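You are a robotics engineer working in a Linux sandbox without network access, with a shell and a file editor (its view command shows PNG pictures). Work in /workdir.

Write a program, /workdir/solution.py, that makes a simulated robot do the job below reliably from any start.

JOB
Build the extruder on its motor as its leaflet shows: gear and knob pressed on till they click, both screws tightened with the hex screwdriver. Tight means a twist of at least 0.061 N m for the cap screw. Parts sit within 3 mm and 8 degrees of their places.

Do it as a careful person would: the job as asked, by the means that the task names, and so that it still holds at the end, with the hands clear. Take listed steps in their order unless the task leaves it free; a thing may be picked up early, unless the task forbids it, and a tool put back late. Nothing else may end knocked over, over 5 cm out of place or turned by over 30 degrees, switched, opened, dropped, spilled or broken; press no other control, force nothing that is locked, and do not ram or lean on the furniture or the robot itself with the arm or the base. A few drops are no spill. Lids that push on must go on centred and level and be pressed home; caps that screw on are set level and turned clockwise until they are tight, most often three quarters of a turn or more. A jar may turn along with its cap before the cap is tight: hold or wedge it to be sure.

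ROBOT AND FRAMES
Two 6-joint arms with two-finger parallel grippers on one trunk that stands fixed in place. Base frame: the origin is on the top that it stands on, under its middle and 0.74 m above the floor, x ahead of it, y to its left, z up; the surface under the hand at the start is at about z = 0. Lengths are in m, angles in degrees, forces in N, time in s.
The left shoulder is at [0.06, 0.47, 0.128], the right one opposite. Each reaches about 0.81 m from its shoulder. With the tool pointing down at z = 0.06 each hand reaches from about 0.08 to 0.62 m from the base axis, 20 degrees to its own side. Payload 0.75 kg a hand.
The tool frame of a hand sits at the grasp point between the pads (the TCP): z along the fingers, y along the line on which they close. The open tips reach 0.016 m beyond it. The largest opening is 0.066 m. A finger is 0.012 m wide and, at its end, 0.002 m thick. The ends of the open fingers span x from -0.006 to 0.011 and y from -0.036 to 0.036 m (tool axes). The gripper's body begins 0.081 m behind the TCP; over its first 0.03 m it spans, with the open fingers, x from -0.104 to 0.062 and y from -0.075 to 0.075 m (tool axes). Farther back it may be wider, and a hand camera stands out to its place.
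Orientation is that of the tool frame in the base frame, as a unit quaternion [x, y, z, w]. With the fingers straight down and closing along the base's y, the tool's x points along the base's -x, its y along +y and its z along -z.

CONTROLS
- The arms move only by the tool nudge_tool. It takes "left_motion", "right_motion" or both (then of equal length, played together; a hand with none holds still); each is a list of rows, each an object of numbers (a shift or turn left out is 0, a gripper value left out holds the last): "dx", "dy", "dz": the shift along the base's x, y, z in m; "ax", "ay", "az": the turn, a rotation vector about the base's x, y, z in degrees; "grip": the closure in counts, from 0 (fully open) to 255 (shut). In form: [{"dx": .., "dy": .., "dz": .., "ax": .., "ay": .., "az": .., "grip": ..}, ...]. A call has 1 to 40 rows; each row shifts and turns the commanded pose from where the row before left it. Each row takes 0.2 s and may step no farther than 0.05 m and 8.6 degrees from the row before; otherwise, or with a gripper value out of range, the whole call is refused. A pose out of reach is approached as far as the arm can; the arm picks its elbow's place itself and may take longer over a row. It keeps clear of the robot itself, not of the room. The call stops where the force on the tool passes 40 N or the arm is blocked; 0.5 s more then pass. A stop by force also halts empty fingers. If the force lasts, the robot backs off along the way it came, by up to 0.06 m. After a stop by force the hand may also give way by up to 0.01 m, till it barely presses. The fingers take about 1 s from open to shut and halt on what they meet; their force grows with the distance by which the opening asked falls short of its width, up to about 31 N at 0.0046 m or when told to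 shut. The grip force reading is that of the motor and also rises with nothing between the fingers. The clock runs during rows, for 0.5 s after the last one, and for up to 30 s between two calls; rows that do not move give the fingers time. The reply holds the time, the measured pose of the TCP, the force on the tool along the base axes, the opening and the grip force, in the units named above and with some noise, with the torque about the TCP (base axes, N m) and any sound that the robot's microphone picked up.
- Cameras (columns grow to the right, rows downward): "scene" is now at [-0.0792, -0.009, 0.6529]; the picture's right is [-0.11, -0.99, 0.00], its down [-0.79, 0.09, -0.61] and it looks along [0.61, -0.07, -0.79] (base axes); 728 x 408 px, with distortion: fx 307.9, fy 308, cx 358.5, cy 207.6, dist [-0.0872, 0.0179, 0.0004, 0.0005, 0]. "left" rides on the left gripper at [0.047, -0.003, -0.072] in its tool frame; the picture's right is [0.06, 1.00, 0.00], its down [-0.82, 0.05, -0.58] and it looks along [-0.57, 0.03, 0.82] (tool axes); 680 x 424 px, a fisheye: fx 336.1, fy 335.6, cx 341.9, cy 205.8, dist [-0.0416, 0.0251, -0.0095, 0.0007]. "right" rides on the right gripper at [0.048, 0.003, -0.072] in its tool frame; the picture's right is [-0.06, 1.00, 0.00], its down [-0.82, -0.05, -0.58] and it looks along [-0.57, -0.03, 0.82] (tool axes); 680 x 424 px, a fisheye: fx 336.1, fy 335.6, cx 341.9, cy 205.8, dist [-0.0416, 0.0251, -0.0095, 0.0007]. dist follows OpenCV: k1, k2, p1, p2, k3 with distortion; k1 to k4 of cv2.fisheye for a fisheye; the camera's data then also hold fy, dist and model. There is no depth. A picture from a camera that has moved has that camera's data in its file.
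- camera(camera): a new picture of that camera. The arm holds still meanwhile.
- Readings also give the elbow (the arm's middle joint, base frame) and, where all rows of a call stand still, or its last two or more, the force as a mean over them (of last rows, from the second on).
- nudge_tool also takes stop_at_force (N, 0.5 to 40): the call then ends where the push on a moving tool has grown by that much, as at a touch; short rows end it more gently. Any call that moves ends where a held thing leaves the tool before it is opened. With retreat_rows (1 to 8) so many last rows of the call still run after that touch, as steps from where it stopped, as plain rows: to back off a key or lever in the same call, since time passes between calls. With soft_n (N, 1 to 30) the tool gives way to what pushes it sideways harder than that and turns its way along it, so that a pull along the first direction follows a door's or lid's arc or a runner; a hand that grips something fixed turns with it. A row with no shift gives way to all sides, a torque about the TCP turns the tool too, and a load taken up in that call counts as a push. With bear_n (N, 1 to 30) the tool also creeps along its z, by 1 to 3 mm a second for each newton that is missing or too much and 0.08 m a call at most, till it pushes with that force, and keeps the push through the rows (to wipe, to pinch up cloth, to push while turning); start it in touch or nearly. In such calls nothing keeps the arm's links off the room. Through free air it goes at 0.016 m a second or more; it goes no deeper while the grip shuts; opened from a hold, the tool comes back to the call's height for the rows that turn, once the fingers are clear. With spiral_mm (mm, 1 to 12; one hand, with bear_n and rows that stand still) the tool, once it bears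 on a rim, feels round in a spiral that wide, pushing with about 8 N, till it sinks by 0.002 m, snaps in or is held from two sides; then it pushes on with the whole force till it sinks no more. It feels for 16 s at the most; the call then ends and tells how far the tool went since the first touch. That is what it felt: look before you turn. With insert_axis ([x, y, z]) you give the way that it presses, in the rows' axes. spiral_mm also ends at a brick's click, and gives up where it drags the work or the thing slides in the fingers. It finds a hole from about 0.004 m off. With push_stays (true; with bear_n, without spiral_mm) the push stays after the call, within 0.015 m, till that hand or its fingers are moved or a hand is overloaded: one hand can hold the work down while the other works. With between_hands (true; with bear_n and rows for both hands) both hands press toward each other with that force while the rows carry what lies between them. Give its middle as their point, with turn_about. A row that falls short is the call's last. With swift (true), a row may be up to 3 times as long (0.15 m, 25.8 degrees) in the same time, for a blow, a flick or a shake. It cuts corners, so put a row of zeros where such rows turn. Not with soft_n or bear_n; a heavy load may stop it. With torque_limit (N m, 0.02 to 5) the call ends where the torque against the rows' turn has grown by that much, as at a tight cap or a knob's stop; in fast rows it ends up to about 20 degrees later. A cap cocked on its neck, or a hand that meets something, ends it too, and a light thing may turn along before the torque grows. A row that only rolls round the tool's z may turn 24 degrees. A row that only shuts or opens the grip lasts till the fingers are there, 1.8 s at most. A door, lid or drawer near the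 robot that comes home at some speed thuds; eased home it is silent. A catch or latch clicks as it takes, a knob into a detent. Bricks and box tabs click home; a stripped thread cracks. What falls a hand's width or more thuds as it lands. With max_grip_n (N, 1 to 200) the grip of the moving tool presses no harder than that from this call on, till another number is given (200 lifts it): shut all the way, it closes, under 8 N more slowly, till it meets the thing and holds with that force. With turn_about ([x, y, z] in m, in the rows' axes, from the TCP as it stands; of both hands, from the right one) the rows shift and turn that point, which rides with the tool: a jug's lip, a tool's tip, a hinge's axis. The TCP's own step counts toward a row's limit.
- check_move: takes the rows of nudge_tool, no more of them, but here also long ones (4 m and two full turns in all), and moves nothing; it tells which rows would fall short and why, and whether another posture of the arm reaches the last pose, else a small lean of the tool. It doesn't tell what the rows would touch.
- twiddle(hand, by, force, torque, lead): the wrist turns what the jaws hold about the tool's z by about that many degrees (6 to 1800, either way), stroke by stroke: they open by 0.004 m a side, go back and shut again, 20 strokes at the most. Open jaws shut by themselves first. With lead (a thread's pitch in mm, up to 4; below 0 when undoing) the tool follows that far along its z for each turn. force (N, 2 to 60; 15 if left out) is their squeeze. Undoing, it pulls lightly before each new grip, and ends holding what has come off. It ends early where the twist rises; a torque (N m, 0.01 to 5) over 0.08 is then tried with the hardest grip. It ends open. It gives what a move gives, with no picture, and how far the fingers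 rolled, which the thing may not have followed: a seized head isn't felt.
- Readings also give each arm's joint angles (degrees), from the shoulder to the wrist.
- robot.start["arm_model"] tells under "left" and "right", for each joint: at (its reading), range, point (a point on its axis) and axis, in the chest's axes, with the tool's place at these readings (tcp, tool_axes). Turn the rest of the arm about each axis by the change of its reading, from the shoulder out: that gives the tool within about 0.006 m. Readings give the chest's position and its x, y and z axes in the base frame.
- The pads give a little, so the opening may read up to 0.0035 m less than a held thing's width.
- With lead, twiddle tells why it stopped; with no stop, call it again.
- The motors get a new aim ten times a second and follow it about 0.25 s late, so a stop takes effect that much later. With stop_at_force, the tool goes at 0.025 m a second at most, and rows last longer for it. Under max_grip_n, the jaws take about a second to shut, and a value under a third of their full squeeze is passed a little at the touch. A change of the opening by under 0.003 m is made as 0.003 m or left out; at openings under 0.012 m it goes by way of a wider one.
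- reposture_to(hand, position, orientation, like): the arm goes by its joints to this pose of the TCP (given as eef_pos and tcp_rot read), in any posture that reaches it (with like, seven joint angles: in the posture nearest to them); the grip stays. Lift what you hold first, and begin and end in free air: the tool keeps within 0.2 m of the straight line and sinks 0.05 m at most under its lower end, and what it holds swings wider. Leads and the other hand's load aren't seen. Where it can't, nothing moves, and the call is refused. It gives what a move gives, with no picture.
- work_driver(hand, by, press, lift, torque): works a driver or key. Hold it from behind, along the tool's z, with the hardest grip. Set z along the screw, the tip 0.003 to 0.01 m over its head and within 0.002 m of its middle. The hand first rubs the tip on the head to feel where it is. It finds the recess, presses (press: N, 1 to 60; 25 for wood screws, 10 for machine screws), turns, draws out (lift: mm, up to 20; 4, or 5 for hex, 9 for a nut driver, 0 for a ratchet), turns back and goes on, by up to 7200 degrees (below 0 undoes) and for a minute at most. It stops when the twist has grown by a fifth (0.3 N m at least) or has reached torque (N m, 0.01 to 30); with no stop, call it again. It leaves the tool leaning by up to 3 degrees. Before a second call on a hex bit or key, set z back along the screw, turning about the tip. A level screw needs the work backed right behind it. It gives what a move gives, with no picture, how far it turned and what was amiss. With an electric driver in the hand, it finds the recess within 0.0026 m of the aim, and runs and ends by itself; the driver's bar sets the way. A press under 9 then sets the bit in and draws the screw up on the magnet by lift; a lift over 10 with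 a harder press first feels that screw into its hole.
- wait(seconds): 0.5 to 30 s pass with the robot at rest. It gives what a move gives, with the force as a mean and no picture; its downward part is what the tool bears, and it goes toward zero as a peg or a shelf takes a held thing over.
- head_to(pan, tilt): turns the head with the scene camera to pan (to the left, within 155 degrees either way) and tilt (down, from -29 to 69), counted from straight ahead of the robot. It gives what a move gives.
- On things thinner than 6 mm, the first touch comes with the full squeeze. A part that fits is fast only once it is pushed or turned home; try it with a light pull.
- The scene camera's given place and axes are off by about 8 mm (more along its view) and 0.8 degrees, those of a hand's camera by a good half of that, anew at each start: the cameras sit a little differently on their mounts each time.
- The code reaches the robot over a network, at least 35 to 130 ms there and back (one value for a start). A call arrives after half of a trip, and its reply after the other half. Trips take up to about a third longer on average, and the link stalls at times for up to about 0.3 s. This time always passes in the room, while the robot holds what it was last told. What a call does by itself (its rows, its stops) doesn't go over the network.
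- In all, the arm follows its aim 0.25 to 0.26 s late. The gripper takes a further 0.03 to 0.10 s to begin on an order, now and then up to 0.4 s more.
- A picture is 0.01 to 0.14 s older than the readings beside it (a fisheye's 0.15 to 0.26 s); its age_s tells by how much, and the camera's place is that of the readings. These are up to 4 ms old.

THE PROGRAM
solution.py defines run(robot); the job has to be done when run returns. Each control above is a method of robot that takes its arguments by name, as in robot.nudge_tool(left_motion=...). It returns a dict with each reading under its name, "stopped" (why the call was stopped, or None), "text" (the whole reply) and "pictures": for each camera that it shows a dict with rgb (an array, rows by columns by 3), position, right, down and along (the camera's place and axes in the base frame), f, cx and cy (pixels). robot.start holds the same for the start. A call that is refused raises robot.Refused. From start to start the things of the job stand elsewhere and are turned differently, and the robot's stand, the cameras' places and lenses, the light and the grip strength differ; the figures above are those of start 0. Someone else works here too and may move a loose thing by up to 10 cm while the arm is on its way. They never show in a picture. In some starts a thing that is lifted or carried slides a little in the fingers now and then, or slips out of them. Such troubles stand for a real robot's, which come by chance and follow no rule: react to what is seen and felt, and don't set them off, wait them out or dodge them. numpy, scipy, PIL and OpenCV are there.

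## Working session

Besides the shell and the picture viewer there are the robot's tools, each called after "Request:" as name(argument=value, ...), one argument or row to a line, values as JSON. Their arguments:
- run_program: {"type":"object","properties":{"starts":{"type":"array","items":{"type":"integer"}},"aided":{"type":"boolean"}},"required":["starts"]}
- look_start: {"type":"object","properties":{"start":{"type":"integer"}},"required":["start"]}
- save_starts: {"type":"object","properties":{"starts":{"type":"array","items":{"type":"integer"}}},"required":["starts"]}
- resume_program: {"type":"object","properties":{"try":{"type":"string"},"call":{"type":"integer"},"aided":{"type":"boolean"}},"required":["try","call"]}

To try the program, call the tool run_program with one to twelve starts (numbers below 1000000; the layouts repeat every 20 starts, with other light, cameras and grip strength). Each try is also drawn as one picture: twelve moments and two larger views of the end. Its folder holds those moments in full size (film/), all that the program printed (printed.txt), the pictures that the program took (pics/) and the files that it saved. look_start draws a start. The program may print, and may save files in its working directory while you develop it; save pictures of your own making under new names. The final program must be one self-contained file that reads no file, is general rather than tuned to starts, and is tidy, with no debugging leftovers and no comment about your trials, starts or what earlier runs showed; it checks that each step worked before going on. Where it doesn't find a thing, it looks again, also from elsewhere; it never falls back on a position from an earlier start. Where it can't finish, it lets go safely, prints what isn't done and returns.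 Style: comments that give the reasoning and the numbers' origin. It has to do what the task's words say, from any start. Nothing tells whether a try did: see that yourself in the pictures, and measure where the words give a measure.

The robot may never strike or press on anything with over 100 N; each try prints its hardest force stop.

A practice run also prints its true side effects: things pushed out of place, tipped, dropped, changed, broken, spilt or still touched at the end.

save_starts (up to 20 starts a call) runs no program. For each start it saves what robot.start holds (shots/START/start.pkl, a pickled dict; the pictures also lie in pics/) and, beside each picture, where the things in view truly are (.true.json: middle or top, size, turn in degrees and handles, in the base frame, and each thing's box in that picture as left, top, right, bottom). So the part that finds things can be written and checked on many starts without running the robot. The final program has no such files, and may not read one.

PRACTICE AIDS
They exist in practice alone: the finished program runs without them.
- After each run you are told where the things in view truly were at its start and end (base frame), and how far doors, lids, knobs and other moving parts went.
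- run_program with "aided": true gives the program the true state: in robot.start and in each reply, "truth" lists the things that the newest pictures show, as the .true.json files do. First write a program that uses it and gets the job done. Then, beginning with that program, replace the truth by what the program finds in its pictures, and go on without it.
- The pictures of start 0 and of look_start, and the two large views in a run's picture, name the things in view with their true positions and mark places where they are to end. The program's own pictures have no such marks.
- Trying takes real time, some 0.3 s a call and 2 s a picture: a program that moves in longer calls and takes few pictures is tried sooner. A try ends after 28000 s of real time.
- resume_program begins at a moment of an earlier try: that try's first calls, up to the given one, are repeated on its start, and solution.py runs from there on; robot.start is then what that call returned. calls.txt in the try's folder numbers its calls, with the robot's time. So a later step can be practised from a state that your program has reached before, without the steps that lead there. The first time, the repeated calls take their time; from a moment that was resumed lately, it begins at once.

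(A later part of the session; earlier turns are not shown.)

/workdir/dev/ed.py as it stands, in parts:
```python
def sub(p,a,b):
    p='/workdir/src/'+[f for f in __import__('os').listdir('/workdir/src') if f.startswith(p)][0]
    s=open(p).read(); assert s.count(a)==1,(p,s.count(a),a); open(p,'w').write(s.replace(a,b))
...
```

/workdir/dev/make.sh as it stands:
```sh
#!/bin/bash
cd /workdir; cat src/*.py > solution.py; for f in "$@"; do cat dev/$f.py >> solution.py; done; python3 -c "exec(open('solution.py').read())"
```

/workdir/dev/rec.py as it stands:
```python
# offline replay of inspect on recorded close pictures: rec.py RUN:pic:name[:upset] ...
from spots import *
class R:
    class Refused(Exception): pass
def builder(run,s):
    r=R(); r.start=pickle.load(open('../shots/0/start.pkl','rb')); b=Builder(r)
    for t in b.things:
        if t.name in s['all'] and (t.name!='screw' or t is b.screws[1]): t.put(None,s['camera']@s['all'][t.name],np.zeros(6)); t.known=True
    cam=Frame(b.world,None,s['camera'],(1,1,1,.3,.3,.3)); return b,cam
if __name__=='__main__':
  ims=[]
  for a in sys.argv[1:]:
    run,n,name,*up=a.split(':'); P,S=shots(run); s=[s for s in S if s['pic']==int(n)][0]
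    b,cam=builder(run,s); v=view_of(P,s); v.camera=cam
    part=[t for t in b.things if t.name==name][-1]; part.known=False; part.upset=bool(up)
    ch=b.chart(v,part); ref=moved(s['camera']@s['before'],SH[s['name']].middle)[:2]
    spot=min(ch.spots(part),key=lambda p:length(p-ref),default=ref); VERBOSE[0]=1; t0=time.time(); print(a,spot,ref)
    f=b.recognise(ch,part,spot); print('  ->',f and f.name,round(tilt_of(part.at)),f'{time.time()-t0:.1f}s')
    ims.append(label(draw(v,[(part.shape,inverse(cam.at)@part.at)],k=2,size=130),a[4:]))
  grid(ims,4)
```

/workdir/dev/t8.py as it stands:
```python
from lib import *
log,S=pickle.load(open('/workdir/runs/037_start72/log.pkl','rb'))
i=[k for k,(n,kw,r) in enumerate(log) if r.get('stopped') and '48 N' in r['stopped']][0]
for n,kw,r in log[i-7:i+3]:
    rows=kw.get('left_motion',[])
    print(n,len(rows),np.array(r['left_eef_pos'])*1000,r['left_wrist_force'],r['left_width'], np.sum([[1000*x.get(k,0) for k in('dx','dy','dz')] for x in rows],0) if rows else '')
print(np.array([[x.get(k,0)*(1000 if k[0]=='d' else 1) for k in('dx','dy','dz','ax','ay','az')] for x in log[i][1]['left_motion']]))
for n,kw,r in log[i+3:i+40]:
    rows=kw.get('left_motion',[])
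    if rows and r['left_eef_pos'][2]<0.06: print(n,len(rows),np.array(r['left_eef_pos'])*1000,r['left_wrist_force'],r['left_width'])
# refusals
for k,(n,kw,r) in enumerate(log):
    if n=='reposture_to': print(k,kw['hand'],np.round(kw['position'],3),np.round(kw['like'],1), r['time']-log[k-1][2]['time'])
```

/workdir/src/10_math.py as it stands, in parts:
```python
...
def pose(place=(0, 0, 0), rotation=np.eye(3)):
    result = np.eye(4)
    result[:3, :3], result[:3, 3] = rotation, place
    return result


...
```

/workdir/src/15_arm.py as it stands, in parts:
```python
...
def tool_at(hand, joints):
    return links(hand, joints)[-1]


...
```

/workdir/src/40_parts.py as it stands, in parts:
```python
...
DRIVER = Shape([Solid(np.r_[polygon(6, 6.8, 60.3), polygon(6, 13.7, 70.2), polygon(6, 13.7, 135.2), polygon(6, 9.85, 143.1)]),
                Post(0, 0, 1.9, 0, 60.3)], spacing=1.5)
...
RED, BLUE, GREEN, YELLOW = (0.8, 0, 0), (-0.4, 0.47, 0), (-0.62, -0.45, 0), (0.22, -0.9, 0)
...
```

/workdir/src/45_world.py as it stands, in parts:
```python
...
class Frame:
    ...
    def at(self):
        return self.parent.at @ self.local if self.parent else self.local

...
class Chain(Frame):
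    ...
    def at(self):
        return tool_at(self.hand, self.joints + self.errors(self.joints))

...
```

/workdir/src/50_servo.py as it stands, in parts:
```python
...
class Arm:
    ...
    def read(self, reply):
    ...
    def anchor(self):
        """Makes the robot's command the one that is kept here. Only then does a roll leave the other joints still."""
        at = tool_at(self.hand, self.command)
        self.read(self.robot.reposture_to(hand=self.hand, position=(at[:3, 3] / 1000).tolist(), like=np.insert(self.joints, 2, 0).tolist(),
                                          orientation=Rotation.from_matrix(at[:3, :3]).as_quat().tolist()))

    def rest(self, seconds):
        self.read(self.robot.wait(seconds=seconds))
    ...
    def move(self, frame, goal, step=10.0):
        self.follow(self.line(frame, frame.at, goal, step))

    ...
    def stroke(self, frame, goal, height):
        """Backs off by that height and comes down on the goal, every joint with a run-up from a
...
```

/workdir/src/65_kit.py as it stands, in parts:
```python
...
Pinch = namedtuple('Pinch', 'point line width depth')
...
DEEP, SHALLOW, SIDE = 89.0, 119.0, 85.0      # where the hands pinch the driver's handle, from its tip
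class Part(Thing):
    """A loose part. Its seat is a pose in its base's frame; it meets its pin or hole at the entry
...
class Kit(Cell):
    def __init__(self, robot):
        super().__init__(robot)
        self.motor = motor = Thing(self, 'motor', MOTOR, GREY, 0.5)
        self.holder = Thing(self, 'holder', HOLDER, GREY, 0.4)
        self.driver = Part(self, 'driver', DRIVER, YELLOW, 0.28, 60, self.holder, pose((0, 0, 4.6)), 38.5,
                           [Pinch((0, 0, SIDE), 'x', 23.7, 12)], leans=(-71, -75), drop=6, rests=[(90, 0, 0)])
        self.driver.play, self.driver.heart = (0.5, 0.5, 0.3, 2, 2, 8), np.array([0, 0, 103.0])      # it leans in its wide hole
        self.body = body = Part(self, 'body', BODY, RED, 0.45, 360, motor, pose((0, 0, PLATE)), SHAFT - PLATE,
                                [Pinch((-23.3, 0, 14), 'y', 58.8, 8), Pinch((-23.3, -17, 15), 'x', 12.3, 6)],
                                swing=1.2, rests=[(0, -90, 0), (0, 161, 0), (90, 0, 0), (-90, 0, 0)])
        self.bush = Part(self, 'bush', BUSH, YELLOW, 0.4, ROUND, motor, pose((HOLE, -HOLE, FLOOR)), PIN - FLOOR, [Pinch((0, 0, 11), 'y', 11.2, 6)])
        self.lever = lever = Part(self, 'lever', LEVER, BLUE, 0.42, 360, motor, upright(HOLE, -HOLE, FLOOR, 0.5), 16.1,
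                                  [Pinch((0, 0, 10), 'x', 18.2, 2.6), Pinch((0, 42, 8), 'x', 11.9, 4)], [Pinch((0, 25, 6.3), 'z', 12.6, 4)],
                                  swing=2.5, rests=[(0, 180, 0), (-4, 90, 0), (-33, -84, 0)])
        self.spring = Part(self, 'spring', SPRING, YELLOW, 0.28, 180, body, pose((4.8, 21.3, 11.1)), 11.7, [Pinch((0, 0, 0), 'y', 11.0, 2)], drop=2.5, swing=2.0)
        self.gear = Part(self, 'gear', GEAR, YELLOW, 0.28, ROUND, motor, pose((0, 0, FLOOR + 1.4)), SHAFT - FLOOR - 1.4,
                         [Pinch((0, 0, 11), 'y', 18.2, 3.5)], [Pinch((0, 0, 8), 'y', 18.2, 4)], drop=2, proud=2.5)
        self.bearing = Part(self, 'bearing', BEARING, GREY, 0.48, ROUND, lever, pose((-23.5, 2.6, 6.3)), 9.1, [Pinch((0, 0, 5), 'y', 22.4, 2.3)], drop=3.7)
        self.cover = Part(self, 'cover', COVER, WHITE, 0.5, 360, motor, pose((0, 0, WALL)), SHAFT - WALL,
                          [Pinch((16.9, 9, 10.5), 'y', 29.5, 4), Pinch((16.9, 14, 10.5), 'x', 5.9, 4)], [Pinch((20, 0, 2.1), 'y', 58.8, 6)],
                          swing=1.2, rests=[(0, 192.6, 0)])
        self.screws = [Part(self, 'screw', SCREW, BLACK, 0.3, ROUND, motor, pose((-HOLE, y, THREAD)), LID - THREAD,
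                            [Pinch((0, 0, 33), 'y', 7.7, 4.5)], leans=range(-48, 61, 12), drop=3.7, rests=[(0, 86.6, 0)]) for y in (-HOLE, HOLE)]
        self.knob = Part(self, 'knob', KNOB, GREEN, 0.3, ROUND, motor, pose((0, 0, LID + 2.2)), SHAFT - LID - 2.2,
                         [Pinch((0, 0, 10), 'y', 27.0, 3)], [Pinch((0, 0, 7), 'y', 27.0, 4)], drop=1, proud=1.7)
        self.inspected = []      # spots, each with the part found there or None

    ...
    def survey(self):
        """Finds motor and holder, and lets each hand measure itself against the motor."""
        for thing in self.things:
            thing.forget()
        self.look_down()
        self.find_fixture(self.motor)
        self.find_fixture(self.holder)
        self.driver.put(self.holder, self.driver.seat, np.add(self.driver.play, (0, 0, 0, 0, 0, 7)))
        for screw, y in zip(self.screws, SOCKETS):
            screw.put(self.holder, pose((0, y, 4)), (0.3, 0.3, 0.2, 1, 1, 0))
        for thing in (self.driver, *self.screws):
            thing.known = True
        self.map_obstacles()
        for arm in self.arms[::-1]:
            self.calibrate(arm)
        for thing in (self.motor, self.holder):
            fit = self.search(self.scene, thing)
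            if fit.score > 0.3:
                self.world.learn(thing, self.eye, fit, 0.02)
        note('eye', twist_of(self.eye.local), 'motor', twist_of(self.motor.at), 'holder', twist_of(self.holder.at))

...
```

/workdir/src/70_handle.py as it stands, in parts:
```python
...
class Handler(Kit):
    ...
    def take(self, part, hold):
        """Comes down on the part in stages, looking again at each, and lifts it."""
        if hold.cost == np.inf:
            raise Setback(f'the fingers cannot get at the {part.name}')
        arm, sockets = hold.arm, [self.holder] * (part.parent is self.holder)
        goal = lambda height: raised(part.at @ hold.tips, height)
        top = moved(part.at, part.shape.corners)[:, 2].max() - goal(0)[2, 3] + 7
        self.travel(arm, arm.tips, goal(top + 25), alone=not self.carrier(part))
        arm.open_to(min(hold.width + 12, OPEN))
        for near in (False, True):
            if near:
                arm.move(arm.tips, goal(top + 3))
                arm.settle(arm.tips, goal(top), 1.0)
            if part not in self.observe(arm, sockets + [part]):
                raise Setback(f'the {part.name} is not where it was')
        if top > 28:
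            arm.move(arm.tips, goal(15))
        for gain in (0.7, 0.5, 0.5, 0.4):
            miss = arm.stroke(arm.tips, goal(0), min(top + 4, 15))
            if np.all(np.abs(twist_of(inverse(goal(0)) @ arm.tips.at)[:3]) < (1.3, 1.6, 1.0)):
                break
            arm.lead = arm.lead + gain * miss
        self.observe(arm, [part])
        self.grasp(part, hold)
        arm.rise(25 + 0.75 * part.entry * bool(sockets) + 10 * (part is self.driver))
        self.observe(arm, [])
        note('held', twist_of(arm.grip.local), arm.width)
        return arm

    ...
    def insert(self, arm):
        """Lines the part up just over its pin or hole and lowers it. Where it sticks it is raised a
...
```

View /workdir/dev/a.png

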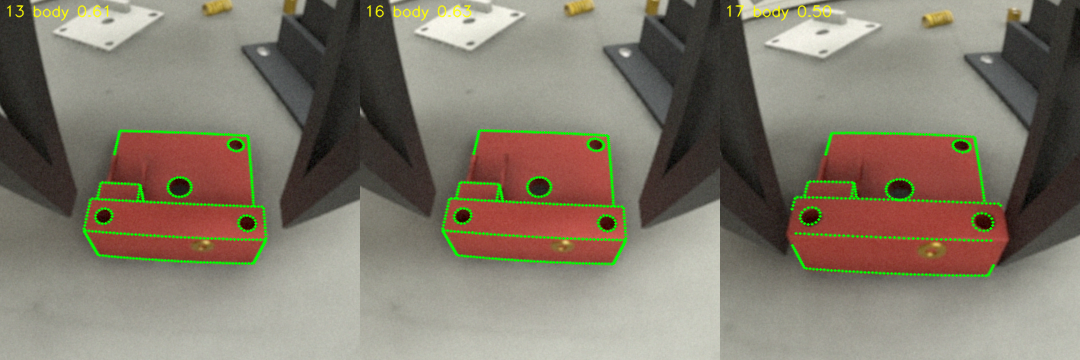

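```bash
cd /workdir/dev; sed -i "s/^for n,kw,r in log\[i-7:i+3\]:/for n,kw,r in [x for x in log[i-3:i+3] if 'left_eef_pos' in x[2]]:/" t8.py; python3 t8.py
```

```text
nudge_tool 7 [217.  145.9  45.9] [-0.2, -0.5, 2.3] 0.066 [ 0.24 -0.01  0.01]
wait 0 [217.  146.1  45.7] [0.8, -1.7, 1.9] 0.066 
nudge_tool 9 [217.4 141.7  40.6] [0.0, 0.2, 6.0] 0.066 [  0.61   0.38 -22.56]
wait 0 [217.3 142.   40.9] [0.1, -1.4, 0.3] 0.066 
nudge_tool 8 [217.1 137.9 109.8] [0.0, -1.0, -3.1] 0.066 [ 1.01 -4.65 75.16]
[[ -0.13  -3.55   6.69  -0.95  -0.11   0.03]
 [ -1.92  -4.86  -1.45  -0.97   0.06   0.89]
 [  0.     0.     0.     0.     0.     0.  ]
 [  2.34   8.69 -14.32   1.95   0.12  -0.9 ]
 [  0.08  -0.02  -2.71   0.01  -0.01   0.02]
 [  0.07   0.    -2.7    0.01  -0.01   0.02]
 [  0.06   0.02  -2.7    0.01  -0.02   0.02]
 [  0.05   0.04  -2.69   0.01  -0.02   0.02]
 [  0.05   0.06  -2.69   0.01  -0.02   0.02]]
nudge_tool 4 [218.8 146.3  48.6] [-0.3, -0.3, 1.3] 0.066
nudge_tool 7 [219.7 147.3  45.1] [0.3, 0.0, 2.1] 0.066
nudge_tool 7 [217.  146.   44.7] [-1.0, -0.1, 2.7] 0.066
nudge_tool 7 [218.5 145.4  45.2] [0.8, -0.4, 2.1] 0.066
nudge_tool 9 [220.5 145.7  23.6] [0.1, -1.0, 1.5] 0.066
nudge_tool 9 [217.4 146.   22. ] [1.1, -0.8, 1.6] 0.066
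nudge_tool 9 [218.5 146.8  23.4] [0.8, -0.3, 2.8] 0.066
nudge_tool 1 [218.9 147.9  22.3] [0.8, -0.3, 6.8] 0.0579
nudge_tool 4 [219.4 146.6  49.5] [-0.1, 0.0, -4.1] 0.0579
805 right [0.26 0.   0.23] [66.  30.7  0.  49.9  3.  95.   1.5] 0.8999999999998636
824 right [ 0.26 -0.    0.22] [ 65.3  30.1   0.   51.9   3.2  94.9 162.8] 0.7999999999999545
835 right [ 0.26 -0.    0.22] [ 65.4  31.    0.   51.5   3.   95.5 162.8] 0.7999999999999545
845 right [ 0.26 -0.    0.22] [ 65.3  30.1   0.   52.9   3.2  94.6 162.7] 0.900000000000091
858 right [ 0.26 -0.    0.22] [ 65.2  30.2   0.   52.7   3.3  94.9 162.6] 0.7999999999999545
870 right [ 0.26 -0.    0.22] [ 65.3  29.7   0.   53.5   3.3  94.2 162.8] 0.7999999999999545
884 right [ 0.26 -0.    0.22] [ 65.3  31.2   0.   53.7   3.2  94.2 162.4] 0.7999999999999545
992 left [0.26 0.04 0.26] [-63.8  22.    0.   58.   -3.4  95.3   1.2] 0.7999999999999545
1016 left [0.26 0.04 0.25] [-63.3  21.2   0.   60.5  -3.9  95.3 163.2] 0.7999999999999545
1026 left [0.26 0.04 0.25] [-63.4  21.    0.   60.6  -4.   95.2 162.9] 0.7999999999999545
1043 left [0.26 0.04 0.26] [-64.   20.9   0.   58.7  -3.7  94.9   1.1] 0.7999999999999545
1072 left [0.26 0.04 0.26] [-63.9  21.3   0.   57.8  -3.8  95.6   1.4] 0.7999999999999545
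1096 left [0.26 0.04 0.26] [-64.   21.4   0.   57.9  -3.8  95.4   1. ] 0.900000000000091
1121 left [0.26 0.03 0.26] [-64.   22.7   0.   55.7  -3.9  96.3   1.2] 0.7999999999999545
1253 left [0.26 0.04 0.26] [-63.8  21.9   0.   57.3  -3.7  95.8   1.4] 0.8000000000001819
```

```bash
cd /workdir/dev; cat ed.py; cat rec2.py; cat > /tmp/e1.py <<'E'
from ed import *
sub('70','''        if top > 28:
            arm.move(arm.tips, goal(15))
        for gain in (0.7, 0.5, 0.5, 0.4):
            miss = arm.stroke(arm.tips, goal(0), min(top + 4, 15))
''','''        if top > 28:
            arm.move(arm.tips, goal(15))
        for gain in (0.7, 0.5, 0.5, 0.4):
            # A stroke's run-up goes up to 4 mm aside, so it is made clear of the part's top if that is near.
            miss = arm.stroke(arm.tips, goal(0), top if 15 < top <= 28 else 15)
''')
sub('50','''        at = tool_at(self.hand, self.command)
        self.read(self.robot.reposture_to(hand=self.hand, position=(at[:3, 3] / 1000).tolist(), like=np.insert(self.joints, 2, 0).tolist(),
                                          orientation=Rotation.from_matrix(at[:3, :3]).as_quat().tolist()))
''','''        at = tool_at(self.hand, self.command)
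        with suppress(self.robot.Refused):      # then the other joints move a little, which the next picture shows
            self.read(self.robot.reposture_to(hand=self.hand, position=(at[:3, 3] / 1000).tolist(), like=np.insert(self.joints, 2, 0).tolist(),
                                              orientation=Rotation.from_matrix(at[:3, :3]).as_quat().tolist()))
''')
sub('65','''        self.driver = Part(self, 'driver', DRIVER, YELLOW, 0.28, 60, self.holder, pose((0, 0, 4.6)), 38.5,
                           [Pinch((0, 0, SIDE), 'x', 23.7, 12)], leans=(-71, -75), drop=6, rests=[(90, 0, 0)])
        self.driver.play, self.driver.heart = (0.5, 0.5, 0.3, 2, 2, 8), np.array([0, 0, 103.0])      # it leans in its wide hole
''','''        # Lying on a flat, the driver's handle has to be pinched across its corners, and may roll between the pads.
        self.driver = Part(self, 'driver', DRIVER, YELLOW, 0.28, 60, self.holder, pose((0, 0, 4.6)), 38.5,
                           [Pinch((0, 0, SIDE), 'x', 23.7, 12), Pinch((0, 0, SIDE), 'y', 26.5, 12)], leans=(-71, -75), drop=6)
        self.driver.play, self.driver.heart = (0.5, 0.5, 0.3, 2, 2, 15), np.array([0, 0, 103.0])      # it leans and turns in its wide hole
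''')
sub('65','''self.driver.seat, np.add(self.driver.play, (0, 0, 0, 0, 0, 7)))''','''self.driver.seat, self.driver.play)''')
E
PYTHONPATH=. python3 /tmp/e1.py; python3 rec2.py 037_start67:132:driver:1 037_start67:137:driver:1 037_start67:144:driver:1 037_start67:147:driver:1 037_start56:130:driver:1
```

```text
def sub(p,a,b):
    p='/workdir/src/'+[f for f in __import__('os').listdir('/workdir/src') if f.startswith(p)][0]
    s=open(p).read(); assert s.count(a)==1,(p,s.count(a),a); open(p,'w').write(s.replace(a,b))
def cut(p,a,z,b):
    """replace from a up to (not including) z"""
    p='/workdir/src/'+[f for f in __import__('os').listdir('/workdir/src') if f.startswith(p)][0]
    s=open(p).read(); assert s.count(a)==1,(p,s.count(a),a); i=s.index(a); j=s.index(z,i+1) if z else len(s); open(p,'w').write(s[:i]+b+s[j:])
from rec import *
ims=[]
_s=Cell.search
def search(self,view,thing,*a,**k):
    f=_s(self,view,thing,*a,**k); at=view.camera.at@f.at
    print('      search',thing.name,round(f.score,2),f.count,'match',round(f.match,2),'tilt',round(tilt_of(at)),'at',moved(at,thing.heart))
    if tilt_of(at)>150 or thing.name=='bearing': ims.append(label(draw(view,[(thing.shape,f.at)],k=1 if thing.name=='body' else 2,size=260 if thing.name=='body' else 130),f'{f.score:.2f} {f.match:.2f}'))
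    return f
Cell.search=search
for a in sys.argv[1:]:
    run,n,name,*up=a.split(':'); P,S=shots(run); s=[s for s in S if s['pic']==int(n)][0]
    b,cam=builder(run,s); v=view_of(P,s); v.camera=cam
    part=[t for t in b.things if t.name==name][-1]; part.known=False; part.upset=bool(up)
    if name=='body': part.rests=[part.rests[0],part.rests[2]]
    ch=b.chart(v,part); ref=moved(s['camera']@s['before'],SH[s['name']].middle)[:2]
    spot=min(ch.spots(part),key=lambda p:length(p-ref),default=ref); print(a,spot)
    f=b.recognise(ch,part,spot); print('  ->',f and f.name)
grid(ims,4)
037_start67:132:driver:1 [ 393.1  -207.06]
      search driver 0.04 101 match -0.24 tilt 1 at [ 360.85 -227.11   93.26]
      search driver 0.51 286 match 0.77 tilt 90 at [ 389.72 -209.49   13.76]
      search driver 0.5 327 match 0.77 tilt 90 at [ 389.94 -210.06   18.01]
  -> driver
037_start67:137:driver:1 [ 393.13 -207.29]
      search driver 0.03 100 match -0.31 tilt 1 at [ 360.32 -227.94   94.25]
      search driver 0.53 285 match 0.77 tilt 90 at [ 389.82 -209.72   13.68]
      search driver 0.53 325 match 0.78 tilt 90 at [ 389.99 -210.24   17.67]
  -> driver
037_start67:144:driver:1 [ 394.78 -206.54]
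      search driver 0.07 187 match -0.23 tilt 0 at [ 356.56 -229.46   90.11]
      search driver 0.52 331 match 0.69 tilt 89 at [ 389.71 -209.31   12.74]
      search driver 0.52 331 match 0.69 tilt 89 at [ 389.71 -209.34   12.92]
  -> driver
037_start67:147:driver:1 [ 394.08 -207.32]
      search driver 0.04 104 match -0.14 tilt 1 at [ 357.74 -228.12   90.96]
      search driver 0.53 338 match 0.72 tilt 90 at [ 389.91 -210.31   18.26]
      search driver 0.53 301 match 0.76 tilt 89 at [ 390.09 -209.62   12.98]
  -> driver
037_start56:130:driver:1 [ 277.13 -147.87]
      search driver 0.08 311 match -0.55 tilt 0 at [ 229.17 -131.04   89.73]
      search driver 0.59 401 match 0.76 tilt 89 at [ 271.14 -144.96   11.99]
      search driver 0.61 398 match 0.67 tilt 91 at [ 269.62 -144.11   14.39]
  -> driverTraceback (most recent call last):
  File "/workdir/dev/rec2.py", line 18, in <module>
    grid(ims,4)
    ~~~~^^^^^^^
  File "/workdir/dev/lib.py", line 24, in grid
    cv2.imwrite(out, np.vstack([np.hstack(ims[i:i + cols]) for i in range(0, len(ims), cols)]))
                     ~~~~~~~~~^^^^^^^^^^^^^^^^^^^^^^^^^^^^^^^^^^^^^^^^^^^^^^^^^^^^^^^^^^^^^^^^
    return _nx.concatenate(arrs, 0, dtype=dtype, casting=casting)
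           ~~~~~~~~~~~~~~~^^^^^^^^^^^^^^^^^^^^^^^^^^^^^^^^^^^^^^^
ValueError: need at least one array to concatenate
```

```bash
cd /workdir; sed -e "s/^    PENDING\[:\] = .*/    PENDING[:] = ['driver']/" dev/slip.py > dev/slipd.py; grep -n PENDING dev/slipd.py | head -4; dev/make.sh wrap slipd; cd dev; timeout 500 python3 tumble.py 1 driver 2>&1 | tail -15 | cut -c1-160
```

```text
4:PENDING, COUNT = [], 3
9:    PENDING[:] = ['driver']
11:    if self.load and self.load.name in PENDING and sys._getframe(1).f_code.co_name == 'travel' and len(goals) > 6:
12:        PENDING.remove(self.load.name); _follow(self, goals[:min(int(np.random.default_rng(CLOCK[1]).integers(2, 8)), len(goals) // 2)])
driver (340, 70) [157. 127.] 90 ok 0s
driver (340, 70) [ 263. -183.] 90 ok 0s
driver (290, -80) [271. 240.] 90 g2 >90/0 90 ok 1s
driver (340, -30) [306. 138.] 90 g2 >90/0 90 ok 1s
driver (290, 20) [278. 127.] 90 ok 0s
driver (290, -130) [198. 151.] 90 g2 >90/0 90 ok 1s
```

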